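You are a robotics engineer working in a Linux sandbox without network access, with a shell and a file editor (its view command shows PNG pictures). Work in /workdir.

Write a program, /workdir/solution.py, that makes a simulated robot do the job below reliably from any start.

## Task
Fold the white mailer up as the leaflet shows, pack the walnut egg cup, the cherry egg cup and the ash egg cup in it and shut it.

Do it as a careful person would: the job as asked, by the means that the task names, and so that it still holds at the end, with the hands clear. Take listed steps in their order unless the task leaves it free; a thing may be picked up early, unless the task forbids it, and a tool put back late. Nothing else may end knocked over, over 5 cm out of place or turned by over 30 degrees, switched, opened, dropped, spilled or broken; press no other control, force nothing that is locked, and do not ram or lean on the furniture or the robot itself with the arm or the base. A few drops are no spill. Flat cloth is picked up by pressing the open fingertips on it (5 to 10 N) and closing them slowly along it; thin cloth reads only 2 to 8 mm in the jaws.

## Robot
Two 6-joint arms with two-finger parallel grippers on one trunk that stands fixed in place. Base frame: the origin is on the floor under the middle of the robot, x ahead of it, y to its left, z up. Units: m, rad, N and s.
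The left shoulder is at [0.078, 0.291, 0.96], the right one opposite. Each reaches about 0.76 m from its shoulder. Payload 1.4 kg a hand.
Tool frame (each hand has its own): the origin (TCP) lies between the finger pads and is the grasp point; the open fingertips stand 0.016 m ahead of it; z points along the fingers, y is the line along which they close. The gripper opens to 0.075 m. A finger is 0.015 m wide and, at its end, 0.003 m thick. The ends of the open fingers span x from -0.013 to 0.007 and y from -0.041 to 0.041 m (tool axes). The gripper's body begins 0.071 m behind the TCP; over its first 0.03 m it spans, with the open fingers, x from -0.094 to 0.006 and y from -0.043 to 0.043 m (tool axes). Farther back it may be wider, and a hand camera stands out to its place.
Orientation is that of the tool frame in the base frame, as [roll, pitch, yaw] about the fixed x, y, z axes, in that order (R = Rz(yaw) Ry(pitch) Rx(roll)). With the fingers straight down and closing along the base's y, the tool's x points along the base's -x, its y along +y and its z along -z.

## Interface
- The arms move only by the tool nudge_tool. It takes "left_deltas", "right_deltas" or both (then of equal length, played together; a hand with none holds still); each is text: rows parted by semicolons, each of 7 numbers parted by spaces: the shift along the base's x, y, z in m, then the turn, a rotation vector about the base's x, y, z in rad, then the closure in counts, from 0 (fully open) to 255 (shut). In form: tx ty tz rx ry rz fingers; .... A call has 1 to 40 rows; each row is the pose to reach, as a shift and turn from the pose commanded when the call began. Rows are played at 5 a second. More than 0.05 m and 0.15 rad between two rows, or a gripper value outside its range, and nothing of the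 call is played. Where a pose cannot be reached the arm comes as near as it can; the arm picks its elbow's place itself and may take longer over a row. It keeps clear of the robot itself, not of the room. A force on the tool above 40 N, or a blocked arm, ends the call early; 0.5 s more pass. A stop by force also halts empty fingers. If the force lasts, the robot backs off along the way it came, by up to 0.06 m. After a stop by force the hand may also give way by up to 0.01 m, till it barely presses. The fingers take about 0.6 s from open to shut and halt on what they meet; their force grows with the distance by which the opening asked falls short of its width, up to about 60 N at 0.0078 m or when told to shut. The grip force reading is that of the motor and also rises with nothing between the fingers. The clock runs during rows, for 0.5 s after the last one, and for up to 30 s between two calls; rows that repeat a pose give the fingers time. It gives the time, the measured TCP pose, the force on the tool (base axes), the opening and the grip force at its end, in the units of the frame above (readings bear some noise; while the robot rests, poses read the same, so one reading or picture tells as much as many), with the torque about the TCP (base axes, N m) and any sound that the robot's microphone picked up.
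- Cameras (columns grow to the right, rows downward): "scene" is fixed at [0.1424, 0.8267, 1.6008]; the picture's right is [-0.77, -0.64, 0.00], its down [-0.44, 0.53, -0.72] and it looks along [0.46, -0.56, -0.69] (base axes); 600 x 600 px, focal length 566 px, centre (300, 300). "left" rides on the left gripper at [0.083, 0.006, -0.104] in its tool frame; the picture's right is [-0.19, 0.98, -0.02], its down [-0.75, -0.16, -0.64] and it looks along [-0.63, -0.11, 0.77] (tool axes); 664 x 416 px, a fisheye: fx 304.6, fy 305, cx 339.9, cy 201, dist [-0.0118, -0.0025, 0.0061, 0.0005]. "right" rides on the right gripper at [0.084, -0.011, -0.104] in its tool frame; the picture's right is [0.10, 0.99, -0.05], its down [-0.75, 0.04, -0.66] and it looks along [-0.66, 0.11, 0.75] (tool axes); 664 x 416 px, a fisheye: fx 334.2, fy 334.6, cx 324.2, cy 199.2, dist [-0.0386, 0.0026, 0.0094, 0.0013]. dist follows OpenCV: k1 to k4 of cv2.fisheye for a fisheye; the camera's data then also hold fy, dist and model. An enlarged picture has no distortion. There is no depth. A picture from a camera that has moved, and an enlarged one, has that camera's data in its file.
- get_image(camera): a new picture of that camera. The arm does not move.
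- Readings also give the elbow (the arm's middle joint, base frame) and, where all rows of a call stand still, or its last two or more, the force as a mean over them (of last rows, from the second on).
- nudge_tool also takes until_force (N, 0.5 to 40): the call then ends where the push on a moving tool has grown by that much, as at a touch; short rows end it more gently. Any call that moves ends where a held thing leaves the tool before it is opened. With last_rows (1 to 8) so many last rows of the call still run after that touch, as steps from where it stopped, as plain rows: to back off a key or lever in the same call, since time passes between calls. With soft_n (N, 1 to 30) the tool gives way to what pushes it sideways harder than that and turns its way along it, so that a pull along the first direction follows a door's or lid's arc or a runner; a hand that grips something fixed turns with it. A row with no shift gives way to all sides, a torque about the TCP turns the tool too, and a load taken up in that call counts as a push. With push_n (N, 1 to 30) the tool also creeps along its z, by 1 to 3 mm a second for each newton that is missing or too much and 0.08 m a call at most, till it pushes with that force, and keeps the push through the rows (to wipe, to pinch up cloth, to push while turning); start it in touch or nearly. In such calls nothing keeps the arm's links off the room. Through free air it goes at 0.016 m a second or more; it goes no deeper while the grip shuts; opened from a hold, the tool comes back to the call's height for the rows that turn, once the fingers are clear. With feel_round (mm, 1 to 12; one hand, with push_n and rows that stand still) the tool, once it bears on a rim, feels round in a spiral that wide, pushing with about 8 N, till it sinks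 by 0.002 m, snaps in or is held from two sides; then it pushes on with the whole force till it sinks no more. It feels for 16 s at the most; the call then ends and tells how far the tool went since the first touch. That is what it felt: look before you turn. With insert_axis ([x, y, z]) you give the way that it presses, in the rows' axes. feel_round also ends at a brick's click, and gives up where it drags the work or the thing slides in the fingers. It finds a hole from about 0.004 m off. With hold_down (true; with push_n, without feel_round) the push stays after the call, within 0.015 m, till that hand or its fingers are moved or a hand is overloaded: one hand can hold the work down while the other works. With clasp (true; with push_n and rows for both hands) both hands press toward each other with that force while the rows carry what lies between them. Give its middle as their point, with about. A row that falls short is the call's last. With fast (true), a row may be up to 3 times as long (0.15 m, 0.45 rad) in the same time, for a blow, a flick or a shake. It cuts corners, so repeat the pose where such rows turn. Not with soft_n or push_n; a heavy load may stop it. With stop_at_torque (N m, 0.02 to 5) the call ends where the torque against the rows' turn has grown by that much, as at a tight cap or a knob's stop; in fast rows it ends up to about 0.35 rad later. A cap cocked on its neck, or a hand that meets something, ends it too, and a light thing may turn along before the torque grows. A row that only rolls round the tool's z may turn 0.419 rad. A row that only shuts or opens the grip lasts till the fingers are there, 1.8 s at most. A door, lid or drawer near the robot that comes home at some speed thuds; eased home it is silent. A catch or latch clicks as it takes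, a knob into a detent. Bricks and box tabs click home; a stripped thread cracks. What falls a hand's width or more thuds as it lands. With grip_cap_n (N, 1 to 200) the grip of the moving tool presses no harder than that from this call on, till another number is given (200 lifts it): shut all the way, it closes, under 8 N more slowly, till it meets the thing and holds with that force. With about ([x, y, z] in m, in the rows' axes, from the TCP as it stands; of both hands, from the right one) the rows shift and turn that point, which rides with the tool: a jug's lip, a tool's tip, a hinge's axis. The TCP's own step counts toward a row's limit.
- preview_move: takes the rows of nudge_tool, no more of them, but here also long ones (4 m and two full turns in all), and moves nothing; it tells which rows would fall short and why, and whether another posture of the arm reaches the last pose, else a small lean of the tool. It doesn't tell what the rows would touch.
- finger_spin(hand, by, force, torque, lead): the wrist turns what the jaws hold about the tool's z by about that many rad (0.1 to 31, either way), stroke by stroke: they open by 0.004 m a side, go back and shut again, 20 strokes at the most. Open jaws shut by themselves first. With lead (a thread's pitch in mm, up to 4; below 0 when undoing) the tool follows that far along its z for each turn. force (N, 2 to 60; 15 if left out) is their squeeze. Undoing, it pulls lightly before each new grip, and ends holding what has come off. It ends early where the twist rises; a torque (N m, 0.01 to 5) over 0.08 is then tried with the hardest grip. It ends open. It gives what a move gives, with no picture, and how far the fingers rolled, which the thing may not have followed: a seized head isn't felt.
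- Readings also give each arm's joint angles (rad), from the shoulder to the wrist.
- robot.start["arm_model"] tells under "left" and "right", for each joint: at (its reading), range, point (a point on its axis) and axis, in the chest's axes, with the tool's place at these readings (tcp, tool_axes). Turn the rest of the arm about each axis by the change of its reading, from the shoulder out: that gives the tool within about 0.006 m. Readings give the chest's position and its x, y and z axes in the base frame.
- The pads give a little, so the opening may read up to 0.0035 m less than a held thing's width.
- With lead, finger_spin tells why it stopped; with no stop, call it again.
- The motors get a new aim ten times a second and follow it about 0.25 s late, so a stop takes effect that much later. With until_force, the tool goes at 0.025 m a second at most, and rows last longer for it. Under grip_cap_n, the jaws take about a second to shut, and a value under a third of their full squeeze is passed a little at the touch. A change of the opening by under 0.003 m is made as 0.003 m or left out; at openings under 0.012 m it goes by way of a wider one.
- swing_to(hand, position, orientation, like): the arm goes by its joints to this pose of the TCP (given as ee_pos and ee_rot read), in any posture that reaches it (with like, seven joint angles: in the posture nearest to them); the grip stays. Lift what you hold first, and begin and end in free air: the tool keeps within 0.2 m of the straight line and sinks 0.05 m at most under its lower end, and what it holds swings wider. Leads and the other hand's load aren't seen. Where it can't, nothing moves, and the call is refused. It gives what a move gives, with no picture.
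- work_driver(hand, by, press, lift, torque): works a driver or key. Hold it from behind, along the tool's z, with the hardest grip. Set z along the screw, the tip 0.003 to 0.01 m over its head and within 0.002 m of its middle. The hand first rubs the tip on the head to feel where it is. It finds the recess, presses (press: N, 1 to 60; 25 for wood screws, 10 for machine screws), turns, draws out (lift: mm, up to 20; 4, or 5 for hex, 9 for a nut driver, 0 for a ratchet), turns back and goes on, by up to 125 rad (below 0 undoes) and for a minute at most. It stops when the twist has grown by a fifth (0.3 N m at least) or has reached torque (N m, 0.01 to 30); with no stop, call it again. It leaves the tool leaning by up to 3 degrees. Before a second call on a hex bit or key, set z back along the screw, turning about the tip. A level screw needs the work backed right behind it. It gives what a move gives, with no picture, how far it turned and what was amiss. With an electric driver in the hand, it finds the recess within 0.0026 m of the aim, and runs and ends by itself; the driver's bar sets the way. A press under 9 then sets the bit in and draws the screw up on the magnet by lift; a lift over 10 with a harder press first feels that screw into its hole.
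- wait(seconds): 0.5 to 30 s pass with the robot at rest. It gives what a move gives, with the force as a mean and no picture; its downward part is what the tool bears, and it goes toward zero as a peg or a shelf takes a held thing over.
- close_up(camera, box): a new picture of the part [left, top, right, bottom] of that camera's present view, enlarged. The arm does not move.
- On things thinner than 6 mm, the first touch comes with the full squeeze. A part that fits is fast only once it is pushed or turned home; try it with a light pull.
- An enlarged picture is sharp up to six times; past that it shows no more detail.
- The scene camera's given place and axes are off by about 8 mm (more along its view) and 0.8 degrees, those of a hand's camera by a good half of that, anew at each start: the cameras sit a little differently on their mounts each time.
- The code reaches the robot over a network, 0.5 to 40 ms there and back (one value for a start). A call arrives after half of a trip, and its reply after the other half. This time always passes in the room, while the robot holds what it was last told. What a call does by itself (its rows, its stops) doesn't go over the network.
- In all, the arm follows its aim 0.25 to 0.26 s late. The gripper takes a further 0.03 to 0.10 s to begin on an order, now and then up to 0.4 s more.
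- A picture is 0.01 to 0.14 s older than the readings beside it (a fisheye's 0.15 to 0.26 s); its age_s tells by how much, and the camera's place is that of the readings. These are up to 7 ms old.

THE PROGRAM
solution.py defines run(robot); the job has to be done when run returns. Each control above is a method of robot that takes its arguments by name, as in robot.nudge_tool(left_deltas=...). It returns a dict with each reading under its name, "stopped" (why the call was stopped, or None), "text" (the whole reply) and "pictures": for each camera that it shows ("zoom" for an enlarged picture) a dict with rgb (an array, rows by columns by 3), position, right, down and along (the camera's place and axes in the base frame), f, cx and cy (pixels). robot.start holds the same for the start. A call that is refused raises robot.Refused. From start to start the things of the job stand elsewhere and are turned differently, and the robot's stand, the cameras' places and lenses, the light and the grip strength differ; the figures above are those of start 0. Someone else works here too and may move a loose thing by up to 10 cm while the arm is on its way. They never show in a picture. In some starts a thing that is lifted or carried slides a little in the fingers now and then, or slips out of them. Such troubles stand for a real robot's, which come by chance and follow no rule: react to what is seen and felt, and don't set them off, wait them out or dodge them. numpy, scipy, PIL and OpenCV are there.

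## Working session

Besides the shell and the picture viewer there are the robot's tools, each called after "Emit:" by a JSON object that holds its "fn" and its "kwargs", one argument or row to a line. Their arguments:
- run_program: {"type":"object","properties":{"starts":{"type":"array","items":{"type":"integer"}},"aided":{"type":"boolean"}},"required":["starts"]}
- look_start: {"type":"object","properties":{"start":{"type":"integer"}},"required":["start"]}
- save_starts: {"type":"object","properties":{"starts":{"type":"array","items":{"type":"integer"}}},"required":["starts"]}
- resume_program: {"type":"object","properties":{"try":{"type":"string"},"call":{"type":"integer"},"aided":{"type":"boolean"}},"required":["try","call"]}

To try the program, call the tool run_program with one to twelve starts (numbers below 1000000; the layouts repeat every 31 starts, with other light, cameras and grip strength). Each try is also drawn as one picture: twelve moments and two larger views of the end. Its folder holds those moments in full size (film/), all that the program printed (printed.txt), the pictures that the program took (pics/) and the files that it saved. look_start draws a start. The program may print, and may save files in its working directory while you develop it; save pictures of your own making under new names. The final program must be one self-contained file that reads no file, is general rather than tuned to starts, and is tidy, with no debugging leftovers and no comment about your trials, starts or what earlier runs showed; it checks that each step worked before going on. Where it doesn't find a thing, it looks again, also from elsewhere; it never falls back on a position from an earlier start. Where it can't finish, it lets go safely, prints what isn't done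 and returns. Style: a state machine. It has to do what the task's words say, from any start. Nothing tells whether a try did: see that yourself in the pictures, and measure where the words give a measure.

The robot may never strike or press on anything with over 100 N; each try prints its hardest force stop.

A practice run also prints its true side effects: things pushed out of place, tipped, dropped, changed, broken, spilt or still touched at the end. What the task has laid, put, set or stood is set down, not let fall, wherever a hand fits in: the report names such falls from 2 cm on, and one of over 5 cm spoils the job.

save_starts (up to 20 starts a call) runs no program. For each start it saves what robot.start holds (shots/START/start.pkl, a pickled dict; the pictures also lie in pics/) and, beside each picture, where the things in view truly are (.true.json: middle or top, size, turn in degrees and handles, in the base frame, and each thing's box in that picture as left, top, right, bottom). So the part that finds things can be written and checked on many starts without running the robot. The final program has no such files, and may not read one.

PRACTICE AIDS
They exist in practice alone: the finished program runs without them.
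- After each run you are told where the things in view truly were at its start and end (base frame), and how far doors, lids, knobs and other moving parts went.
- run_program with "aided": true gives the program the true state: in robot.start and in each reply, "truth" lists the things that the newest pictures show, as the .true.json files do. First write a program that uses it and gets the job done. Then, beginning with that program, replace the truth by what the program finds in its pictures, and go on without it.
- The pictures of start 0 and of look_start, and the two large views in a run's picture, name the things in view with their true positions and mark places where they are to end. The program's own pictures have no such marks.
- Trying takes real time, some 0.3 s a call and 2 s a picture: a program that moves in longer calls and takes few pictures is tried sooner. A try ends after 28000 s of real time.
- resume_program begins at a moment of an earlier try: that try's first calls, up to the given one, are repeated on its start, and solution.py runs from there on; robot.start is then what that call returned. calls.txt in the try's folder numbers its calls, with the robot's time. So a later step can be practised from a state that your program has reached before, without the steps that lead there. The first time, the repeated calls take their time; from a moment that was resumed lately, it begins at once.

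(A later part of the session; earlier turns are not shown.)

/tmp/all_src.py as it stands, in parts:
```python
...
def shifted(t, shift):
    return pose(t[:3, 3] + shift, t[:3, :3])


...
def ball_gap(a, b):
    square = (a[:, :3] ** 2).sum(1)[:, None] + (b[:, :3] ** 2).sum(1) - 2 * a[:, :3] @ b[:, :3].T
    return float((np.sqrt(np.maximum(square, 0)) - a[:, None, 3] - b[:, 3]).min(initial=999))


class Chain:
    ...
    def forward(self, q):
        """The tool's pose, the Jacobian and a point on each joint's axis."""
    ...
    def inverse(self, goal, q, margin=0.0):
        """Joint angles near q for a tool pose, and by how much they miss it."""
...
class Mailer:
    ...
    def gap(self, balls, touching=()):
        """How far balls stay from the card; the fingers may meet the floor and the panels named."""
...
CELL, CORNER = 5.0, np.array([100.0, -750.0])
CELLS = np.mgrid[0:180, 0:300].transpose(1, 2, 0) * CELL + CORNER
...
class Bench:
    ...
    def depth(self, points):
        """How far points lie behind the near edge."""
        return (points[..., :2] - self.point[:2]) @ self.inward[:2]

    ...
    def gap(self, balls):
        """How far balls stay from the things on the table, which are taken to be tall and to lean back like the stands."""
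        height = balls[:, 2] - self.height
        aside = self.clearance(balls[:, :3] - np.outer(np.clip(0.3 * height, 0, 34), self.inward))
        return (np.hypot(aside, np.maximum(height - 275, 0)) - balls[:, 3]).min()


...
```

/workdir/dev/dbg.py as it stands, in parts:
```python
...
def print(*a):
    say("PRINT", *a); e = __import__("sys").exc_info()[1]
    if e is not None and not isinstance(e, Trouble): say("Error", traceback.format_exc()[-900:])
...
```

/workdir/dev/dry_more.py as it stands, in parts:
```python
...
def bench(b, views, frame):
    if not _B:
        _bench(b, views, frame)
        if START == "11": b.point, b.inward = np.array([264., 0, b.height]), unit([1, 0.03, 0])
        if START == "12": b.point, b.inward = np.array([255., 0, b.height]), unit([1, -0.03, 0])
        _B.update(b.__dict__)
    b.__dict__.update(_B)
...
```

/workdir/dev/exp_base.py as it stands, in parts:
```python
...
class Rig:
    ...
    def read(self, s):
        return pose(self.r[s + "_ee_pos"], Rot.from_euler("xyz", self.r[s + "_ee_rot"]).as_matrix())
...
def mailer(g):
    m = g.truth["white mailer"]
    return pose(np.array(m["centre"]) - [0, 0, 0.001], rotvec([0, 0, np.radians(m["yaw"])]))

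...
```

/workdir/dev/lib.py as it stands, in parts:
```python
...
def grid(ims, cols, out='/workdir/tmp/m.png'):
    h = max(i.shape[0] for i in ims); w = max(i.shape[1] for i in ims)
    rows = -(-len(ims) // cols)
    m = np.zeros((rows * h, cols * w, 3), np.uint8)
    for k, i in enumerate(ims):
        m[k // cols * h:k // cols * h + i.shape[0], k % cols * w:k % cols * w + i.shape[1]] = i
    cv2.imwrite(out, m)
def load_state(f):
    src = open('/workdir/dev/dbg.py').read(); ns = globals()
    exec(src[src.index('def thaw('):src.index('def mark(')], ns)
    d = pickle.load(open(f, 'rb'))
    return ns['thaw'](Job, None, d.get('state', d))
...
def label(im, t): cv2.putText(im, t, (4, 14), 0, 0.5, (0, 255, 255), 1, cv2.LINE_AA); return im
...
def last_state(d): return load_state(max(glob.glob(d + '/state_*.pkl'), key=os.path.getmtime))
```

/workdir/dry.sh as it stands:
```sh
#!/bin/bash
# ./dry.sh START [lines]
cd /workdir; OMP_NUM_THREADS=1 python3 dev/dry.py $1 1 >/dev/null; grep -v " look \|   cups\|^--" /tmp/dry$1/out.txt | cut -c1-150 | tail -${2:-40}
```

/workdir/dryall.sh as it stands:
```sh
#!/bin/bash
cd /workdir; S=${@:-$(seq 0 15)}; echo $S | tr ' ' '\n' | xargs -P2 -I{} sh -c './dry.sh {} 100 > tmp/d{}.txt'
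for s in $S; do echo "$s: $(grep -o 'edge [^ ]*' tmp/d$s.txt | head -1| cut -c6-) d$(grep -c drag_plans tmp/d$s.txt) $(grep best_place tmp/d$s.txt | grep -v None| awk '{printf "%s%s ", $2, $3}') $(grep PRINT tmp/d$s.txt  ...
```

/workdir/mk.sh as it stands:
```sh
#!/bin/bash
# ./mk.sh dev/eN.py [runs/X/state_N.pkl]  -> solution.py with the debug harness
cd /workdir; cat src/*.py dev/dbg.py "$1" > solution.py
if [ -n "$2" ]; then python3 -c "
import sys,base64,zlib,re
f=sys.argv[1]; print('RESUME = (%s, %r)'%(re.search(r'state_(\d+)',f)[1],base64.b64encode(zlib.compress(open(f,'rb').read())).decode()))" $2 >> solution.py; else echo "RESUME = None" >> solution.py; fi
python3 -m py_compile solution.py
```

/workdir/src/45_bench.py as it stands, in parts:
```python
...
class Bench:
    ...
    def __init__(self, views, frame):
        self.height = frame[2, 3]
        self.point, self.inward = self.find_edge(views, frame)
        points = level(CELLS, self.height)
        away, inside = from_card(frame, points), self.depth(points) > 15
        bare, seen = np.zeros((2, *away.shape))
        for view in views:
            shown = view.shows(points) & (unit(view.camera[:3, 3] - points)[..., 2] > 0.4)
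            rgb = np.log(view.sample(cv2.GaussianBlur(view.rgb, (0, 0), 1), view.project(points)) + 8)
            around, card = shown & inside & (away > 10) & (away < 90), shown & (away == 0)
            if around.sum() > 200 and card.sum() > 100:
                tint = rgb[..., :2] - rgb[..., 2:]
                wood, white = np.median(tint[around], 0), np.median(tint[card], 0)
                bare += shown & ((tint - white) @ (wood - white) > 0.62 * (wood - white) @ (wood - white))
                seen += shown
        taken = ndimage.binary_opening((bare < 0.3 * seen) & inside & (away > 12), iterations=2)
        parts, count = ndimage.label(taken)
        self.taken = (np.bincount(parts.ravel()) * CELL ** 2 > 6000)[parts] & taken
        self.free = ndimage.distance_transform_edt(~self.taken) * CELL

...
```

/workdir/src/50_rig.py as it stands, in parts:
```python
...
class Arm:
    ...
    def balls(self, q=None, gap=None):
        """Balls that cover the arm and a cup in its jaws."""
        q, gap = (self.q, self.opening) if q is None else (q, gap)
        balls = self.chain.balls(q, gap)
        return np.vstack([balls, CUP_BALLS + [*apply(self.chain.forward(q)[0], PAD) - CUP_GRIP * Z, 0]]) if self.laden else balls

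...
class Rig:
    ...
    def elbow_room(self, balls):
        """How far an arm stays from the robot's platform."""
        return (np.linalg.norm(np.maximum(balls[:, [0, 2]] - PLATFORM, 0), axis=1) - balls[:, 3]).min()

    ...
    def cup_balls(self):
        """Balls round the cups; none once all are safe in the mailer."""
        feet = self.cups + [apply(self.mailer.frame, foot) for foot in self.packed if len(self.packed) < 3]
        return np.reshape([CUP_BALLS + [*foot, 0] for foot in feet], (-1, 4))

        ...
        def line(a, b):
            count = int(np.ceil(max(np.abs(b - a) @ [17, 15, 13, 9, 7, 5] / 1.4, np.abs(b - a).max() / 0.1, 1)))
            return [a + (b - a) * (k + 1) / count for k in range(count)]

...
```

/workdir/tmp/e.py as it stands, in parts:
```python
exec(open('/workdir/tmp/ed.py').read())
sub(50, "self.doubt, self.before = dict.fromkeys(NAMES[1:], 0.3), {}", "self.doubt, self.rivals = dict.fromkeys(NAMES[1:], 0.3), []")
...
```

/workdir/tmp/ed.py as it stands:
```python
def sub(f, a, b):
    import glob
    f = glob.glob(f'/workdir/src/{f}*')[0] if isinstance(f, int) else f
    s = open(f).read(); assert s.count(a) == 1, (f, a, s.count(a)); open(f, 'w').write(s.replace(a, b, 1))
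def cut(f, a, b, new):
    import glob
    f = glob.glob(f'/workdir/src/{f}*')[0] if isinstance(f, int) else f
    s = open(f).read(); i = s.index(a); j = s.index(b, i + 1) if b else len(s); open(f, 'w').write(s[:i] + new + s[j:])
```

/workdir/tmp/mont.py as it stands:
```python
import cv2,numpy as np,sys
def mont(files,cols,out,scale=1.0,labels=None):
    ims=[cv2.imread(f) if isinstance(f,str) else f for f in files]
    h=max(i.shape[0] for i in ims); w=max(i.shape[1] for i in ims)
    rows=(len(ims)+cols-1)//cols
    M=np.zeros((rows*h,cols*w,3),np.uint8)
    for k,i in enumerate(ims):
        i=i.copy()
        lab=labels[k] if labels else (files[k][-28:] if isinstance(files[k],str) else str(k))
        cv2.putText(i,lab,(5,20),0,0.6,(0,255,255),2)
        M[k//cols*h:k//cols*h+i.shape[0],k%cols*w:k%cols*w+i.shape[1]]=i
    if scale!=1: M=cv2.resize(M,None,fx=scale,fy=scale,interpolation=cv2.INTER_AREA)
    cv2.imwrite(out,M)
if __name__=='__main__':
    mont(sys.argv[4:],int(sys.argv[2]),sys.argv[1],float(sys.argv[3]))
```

```bash
cd /workdir && cat > tmp/q.py <<'EOF'
exec(open('dev/lib.py').read())
g=load_state('runs/070_start10/state_37.pkl'); g.cups.pop(0)
a=g.arms['right']; goal=np.array([0.04,0.47,1.76,0.9,1.56,0.28])
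def cl(q):
    b=a.balls(q,75); return [round(v) for v in (g.elbow_room(b),g.bench.gap(b),ball_gap(b,g.cup_balls()),g.mailer.gap(b),ball_gap(b,g.arms['left'].balls()))]
for h in (0,50,110,180):
  for o in (0,80,180):
    tool=a.chain.forward(goal)[0]; back=np.interp(tool[0,3],[250,550],[0,.6])*max(h,o)
    q=a.chain.inverse(shifted(tool,[-back,-o,h]),goal,.05)[0]; print(h,o,cl(q),[cl(goal+(q-goal)*k/5)[1] for k in range(5)], [cl(q+(a.aim-q)*k/6)[1] for k in range(6)])
im=np.where(g.bench.taken,0,255).astype(np.uint8); 
xs,ys=np.nonzero(g.bench.taken); P=CELLS[xs,ys]; s=P[(P[:,1]<0)]; print(s.min(0),s.max(0), s[s[:,0].argmin()])
EOF
OMP_NUM_THREADS=1 python3 tmp/q.py; python3 tmp/mont.py tmp/m.png 2 0.7 runs/070_start10/v002s.jpg runs/070_start10/c037.jpg 2>&1 | tail -1; ls runs/070_start10 | head -8
```

```text
0 0 [67, 7, 141, 247, 540] [7, 7, 7, 7, 7] [7, -6, -20, -20, -7, 27]
0 80 [68, -14, 220, 292, 549] [7, 0, -11, -13, -14] [-14, -11, -15, -20, -6, 24]
0 180 [68, -32, 319, 353, 561] [7, -11, -14, -14, -21] [-32, -16, -14, -20, -4, 21]
50 0 [69, -3, 165, 276, 540] [7, 7, 6, 2, -3] [-3, -1, -6, -1, 10, 31]
50 80 [70, -14, 235, 322, 549] [7, 2, -11, -13, -14] [-14, -8, -8, 0, 12, 29]
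50 180 [69, -32, 332, 378, 560] [7, -11, -14, -14, -21] [-32, -16, -14, 2, 14, 29]
110 0 [71, -13, 205, 318, 540] [7, 6, 2, -3, -13] [-13, -2, 25, 30, 31, 39]
110 80 [71, -13, 266, 360, 548] [7, 2, -11, -13, -13] [-13, -13, 9, 20, 25, 38]
110 180 [70, -13, 354, 414, 559] [7, -11, -13, -14, -14] [-13, -13, -13, 3, 17, 32]
180 0 [72, -2, 259, 375, 540] [7, 11, 6, -3, -6] [-2, 2, 25, 36, 37, 44]
180 80 [71, -2, 312, 411, 548] [7, 3, -3, -13, -6] [-2, -3, 12, 20, 25, 38]
180 180 [69, -2, 384, 471, 560] [7, -11, -5, -13, -2] [-2, -3, 8, 13, 28, 36]
[ 280. -740.] [995.  -5.] [ 280. -420.]
AttributeError: 'NoneType' object has no attribute 'shape'
c035.jpg
c035.pkl
c037.jpg
c037.pkl
c043.jpg
c043.pkl
c045.jpg
c045.pkl
```

```bash
cd /workdir && cat > tmp/q.py <<'EOF'
exec(open('dev/lib.py').read())
ims=[]
for s in (0,1,3,5,6,8,10,13,15):
    g=last_state(f'runs/070_start{s}')
    im=np.where(g.bench.taken,0,255).astype(np.uint8); im[g.bench.depth(CELLS)<0]=150
    im=cv2.cvtColor(im[::-1,::-1].copy(),cv2.COLOR_GRAY2BGR); cv2.putText(im,str(s),(5,170),0,.6,(0,0,255),2); cv2.line(im,(150,165),(150,180),(0,0,255)); im[0]=im[:,0]=(255,0,0); ims.append(im)
ims.append(cv2.resize(cv2.imread('runs/070_start10/c037.jpg'),(300,180)))
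ims.append(cv2.resize(cv2.imread(sorted(glob.glob('runs/070_start10/v*s.jpg'))[1])[50:410],(300,180)))
grid(ims,4)
EOF
OMP_NUM_THREADS=1 python3 tmp/q.py
```

```text
(no output)
```

View /workdir/tmp/m.png

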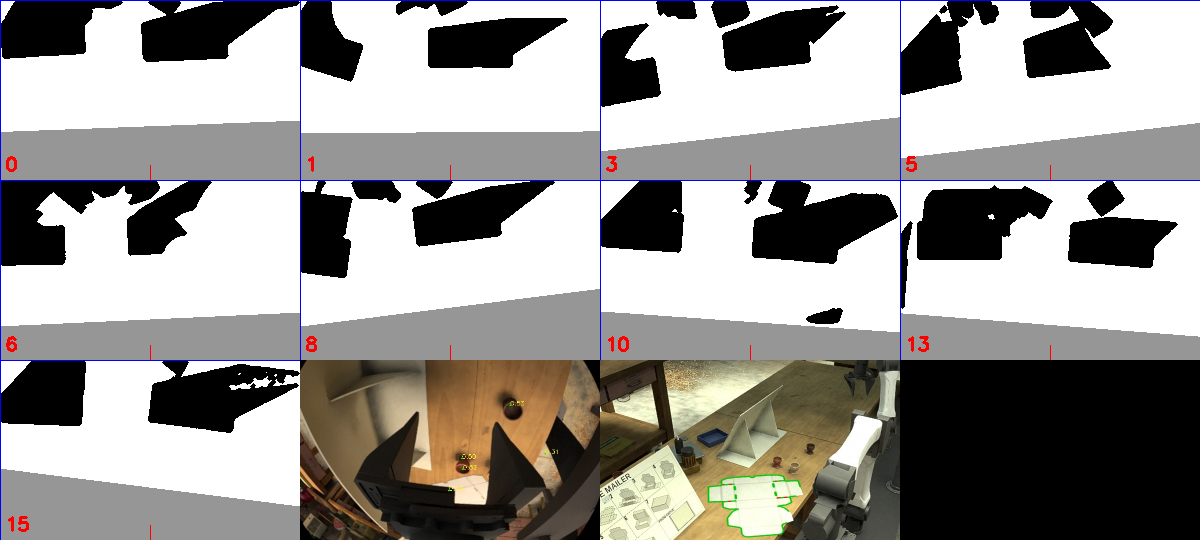

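```bash
cd /workdir && cat > tmp/e1.py <<'EOF'
exec(open('tmp/ed.py').read())
sub(45, '''        parts, count = ndimage.label(taken)
        self.taken = (np.bincount(parts.ravel()) * CELL ** 2 > 6000)[parts] & taken
''', '''        parts = ndimage.label(taken)[0]
        weight = np.where(self.depth(points) > 90, 1, 0.25)  # The arms and their shadows darken the strip along the edge.
        self.taken = (np.bincount(parts.ravel(), weight.ravel()) * CELL ** 2 > 6000)[parts] & taken
''')
EOF
python3 tmp/e1.py; for s in 10 8 13; do python3 log.py "070_start$s" "MARK fold_front" 3300 | sed 's/ [0-9]*[lr](0\.[0-9]*);//g'; echo; done
```

```text
# fold_front t=0 call 80;  best_place 11 (386,140,-94);  drag_plans 8 (507,139,32)->(460,118,-8) [((0, 248), 15), ((-112, -72), 15)]; 94r @464,121,-7;  drag_plans 8 (462,123,-7)->(409,123,-48) [((0, 248), 42), ((112, -72), 42)]; 106r @407,124,-47;  drag_plans 8 (405,127,-46)->(387,138,-88) [((0, 248), 42), ((112, -72), 15)]; 119r @393,137,-87; 131r front=48; 147r front=96 lfe=-40 rfe=-39?; 
# fold_back t=0 call 147;  best_place 13 (352,130,-110); 155r @357,128,-110; 169l back=6 lid=9 rw=15; 176r back=79? lid=-20? rw=-7; 
# fold_ears t=0 call 178;  best_place 9 (391,40,-90); 186r @395,36,-90; 192l front=75 back=74 lfe=-33 rfe=-23/-41; 199l lfe=87; 208l back=67 lbe=92; 213l front=79 rfe=-30; 224r rfe=90; 234r rbe=92; 
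# fold_walls t=0 call 234; 242l front=92;  best_place -2 (416,115,-90); 250r @420,111,-90; 256r back=90;  !! 263 row 5 (right hand): LEFT;  !! 264 row 3 (right hand): LEFT;  !! 272 heard: click, click;  !! 276 row 3 (right hand): LEFT; 280r lid=-25 ro=90 rt=88 ri=92 @432,131,-92;  !! 304 heard: click, click; 311l lo=90 lt=87 li=93 @434,115,-94; 
# fold_wings t=0 call 311; 330l lid=0 lw=64; 340l @447,115,-95; 346l lid=-4? lw=84?; 359l lw=93; 377r lid=2? rw=63; 396r lid=-3? rw=93?; 
# fold_tuck t=0 call 396; 409r lid=-31? tuck=58?; 413r rw=88?; 
# pack t=0 call 413;  best_place 9 (416,40,-62); 421r @417,39,-63; 
# shut t=0 call 471; 478l lw=89; 
# check_lid t=1612 call 489; 492l lid=91/95 tuck=89; 
# leave t=0 call 492; 
PRINT The mailer is folded, packed and shut.; 
# end call 494;


# fold_front t=0 call 69;  best_place 11 (416,245,-83);  drag_plans 5 (436,288,-80)->(416,245,-83) [((-176, 0), 30), ((176, 0), 42)]; 81r @419,236,-83; 93r front=41; 108r front=90 lfe=-14 rfe=-14; 
# fold_back t=0 call 108;  best_place 13 (372,170,-110); 118r @367,163,-111; 130l back=6 lid=9 rw=15; 137r back=79? lid=-19? rw=-7; 
# fold_ears t=0 call 137;  best_place 12 (454,40,-90); 147r @452,29,-91; 154l front=74 back=74; 160l lfe=94; 171l back=66 lbe=95; 187r rfe=92; 196r rbe=94; 
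# fold_walls t=0 call 196; 204l front=90; 210r back=91 lbe=93;  !! 218 row 2 (right hand): LEFT;  !! 230 row 3 (right hand): LEFT; 234r back=84 ro=90 rt=82/88 ri=97/90 @464,44,-94; 238r ri=97;  !! 239 heard: click, click; 242r rbe=90 rt=87 ri=92; 270l lo=90/96 lt=86 li=94; 272l lfe=90 lbe=90/86 lo=90;  !! 277 heard: click, click; 280l back=90? li=91; 
# fold_wings t=0 call 280; 294l lid=-1? lw=64 @470,40,-98; 309l lid=-6 lw=81?; 321l(0.68) lw=93; 335r lid=0 rw=64?; 344r lid=-5 rw=87; 
# fold_tuck t=0 call 348; 362r lid=-30? tuck=62? @481,40,-97; 
# pack t=0 call 364;  best_place 9 (479,40,-62); 374r @478,30,-63; 
# shut t=0 call 426; 
# check_lid t=1415 call 446; 449l lid=91 tuck=89; 
# leave t=0 call 449; 
PRINT The mailer is folded, packed and shut.; 
# end call 450;


# fold_front t=0 call 72;  best_place 11 (366,65,-94);  drag_plans 5 (407,23,-72)->(366,65,-94) [((0, 248), 42), ((112, -72), 30)]; 84r @372,65,-96; 94r front=50; 110r front=97 lfe=-42 rfe=-42; 
# fold_back t=0 call 110;  best_place 7 (332,50,-110); 120r @338,49,-110; 132l back=6 lid=9 rw=14; 139r back=78 lid=-18? rw=-8; 
# fold_ears t=0 call 139;  best_place 9 (376,40,-90); 147r @381,36,-90; 153l front=75 back=73 lfe=-35 rfe=-23/-43; 160l lfe=88; 169l back=67 lbe=91?; 174l front=80 rfe=-31; 185r rfe=92; 195r rbe=94; 
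# fold_walls t=0 call 195; 203l front=93?; 208r back=89;  !! 215 row 3 (right hand): LEFT;  !! 217 row 2 (right hand): LEFT; 233r back=84 lid=-22 ro=90 rt=86 ri=94 @376,48,-89; 235r rw=-8; 237r ri=94/101;  !! 240 heard: click, click; 243r rbe=90 ri=91;  !! 255 row 4 (left hand): LEFT;  !! 263 heard: click, click; 272l(0.74) back=89 lo=90 lt=87 li=93 @376,36,-90; 
# fold_wings t=0 call 276; 292l lid=-2 lw=63; 301r rw=-8; 304l @386,36,-89; 310l lw=93; 326r rw=63; 342r rw=91; 
# fold_tuck t=0 call 346; 354r lid=-30? tuck=60? @396,34,-90; 
# pack t=0 call 358;  best_place 8 (401,40,-62); 367r @407,36,-62; 371r lw=93/99 rw=91; 391r lw=93; 
# shut t=0 call 406; 
# check_lid t=1466 call 421; 424l lid=91/95 tuck=89; 
# leave t=0 call 424; 
PRINT The mailer is folded, packed and shut.; 
# end call 425;
```

```bash
cd /workdir; ./mk.sh dev/full.py; timeout 500 ./dryall.sh 0 9 15 12
```

```text
0: 386,4.5 d1 11(461,170,-86) 13(427,170,-110) 12(483,40,-90) 8(492,40,-62)    391
9: 310,-6.0 d1 11(419,185,-96) 5(384,170,-110) 12(415,40,-90) 8(440,40,-62)    395
15: 346,-6.9 d1 11(456,170,-97) 13(402,170,-110) 12(452,40,-90) 8(477,40,-62)    396
12: 255,-1.7 d1 10(349,200,-92) 13(315,170,-110) 12(356,40,-90) 8(401,40,-62)    412
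```

```bash
cd /workdir && cat > tmp/q.py <<'EOF'
exec(open('dev/lib.py').read())
ims=[]
for s in (0,2,4,7,9,10,12,13,14,15,6,11):
    im=cv2.imread(sorted(glob.glob(f'shots/{s}/pics/*scene*.png'))[0]); ims.append(label(im[130:530,0:260].copy(),str(s)))
grid(ims,6)
EOF
OMP_NUM_THREADS=1 python3 tmp/q.py
```

```text
(no output)
```

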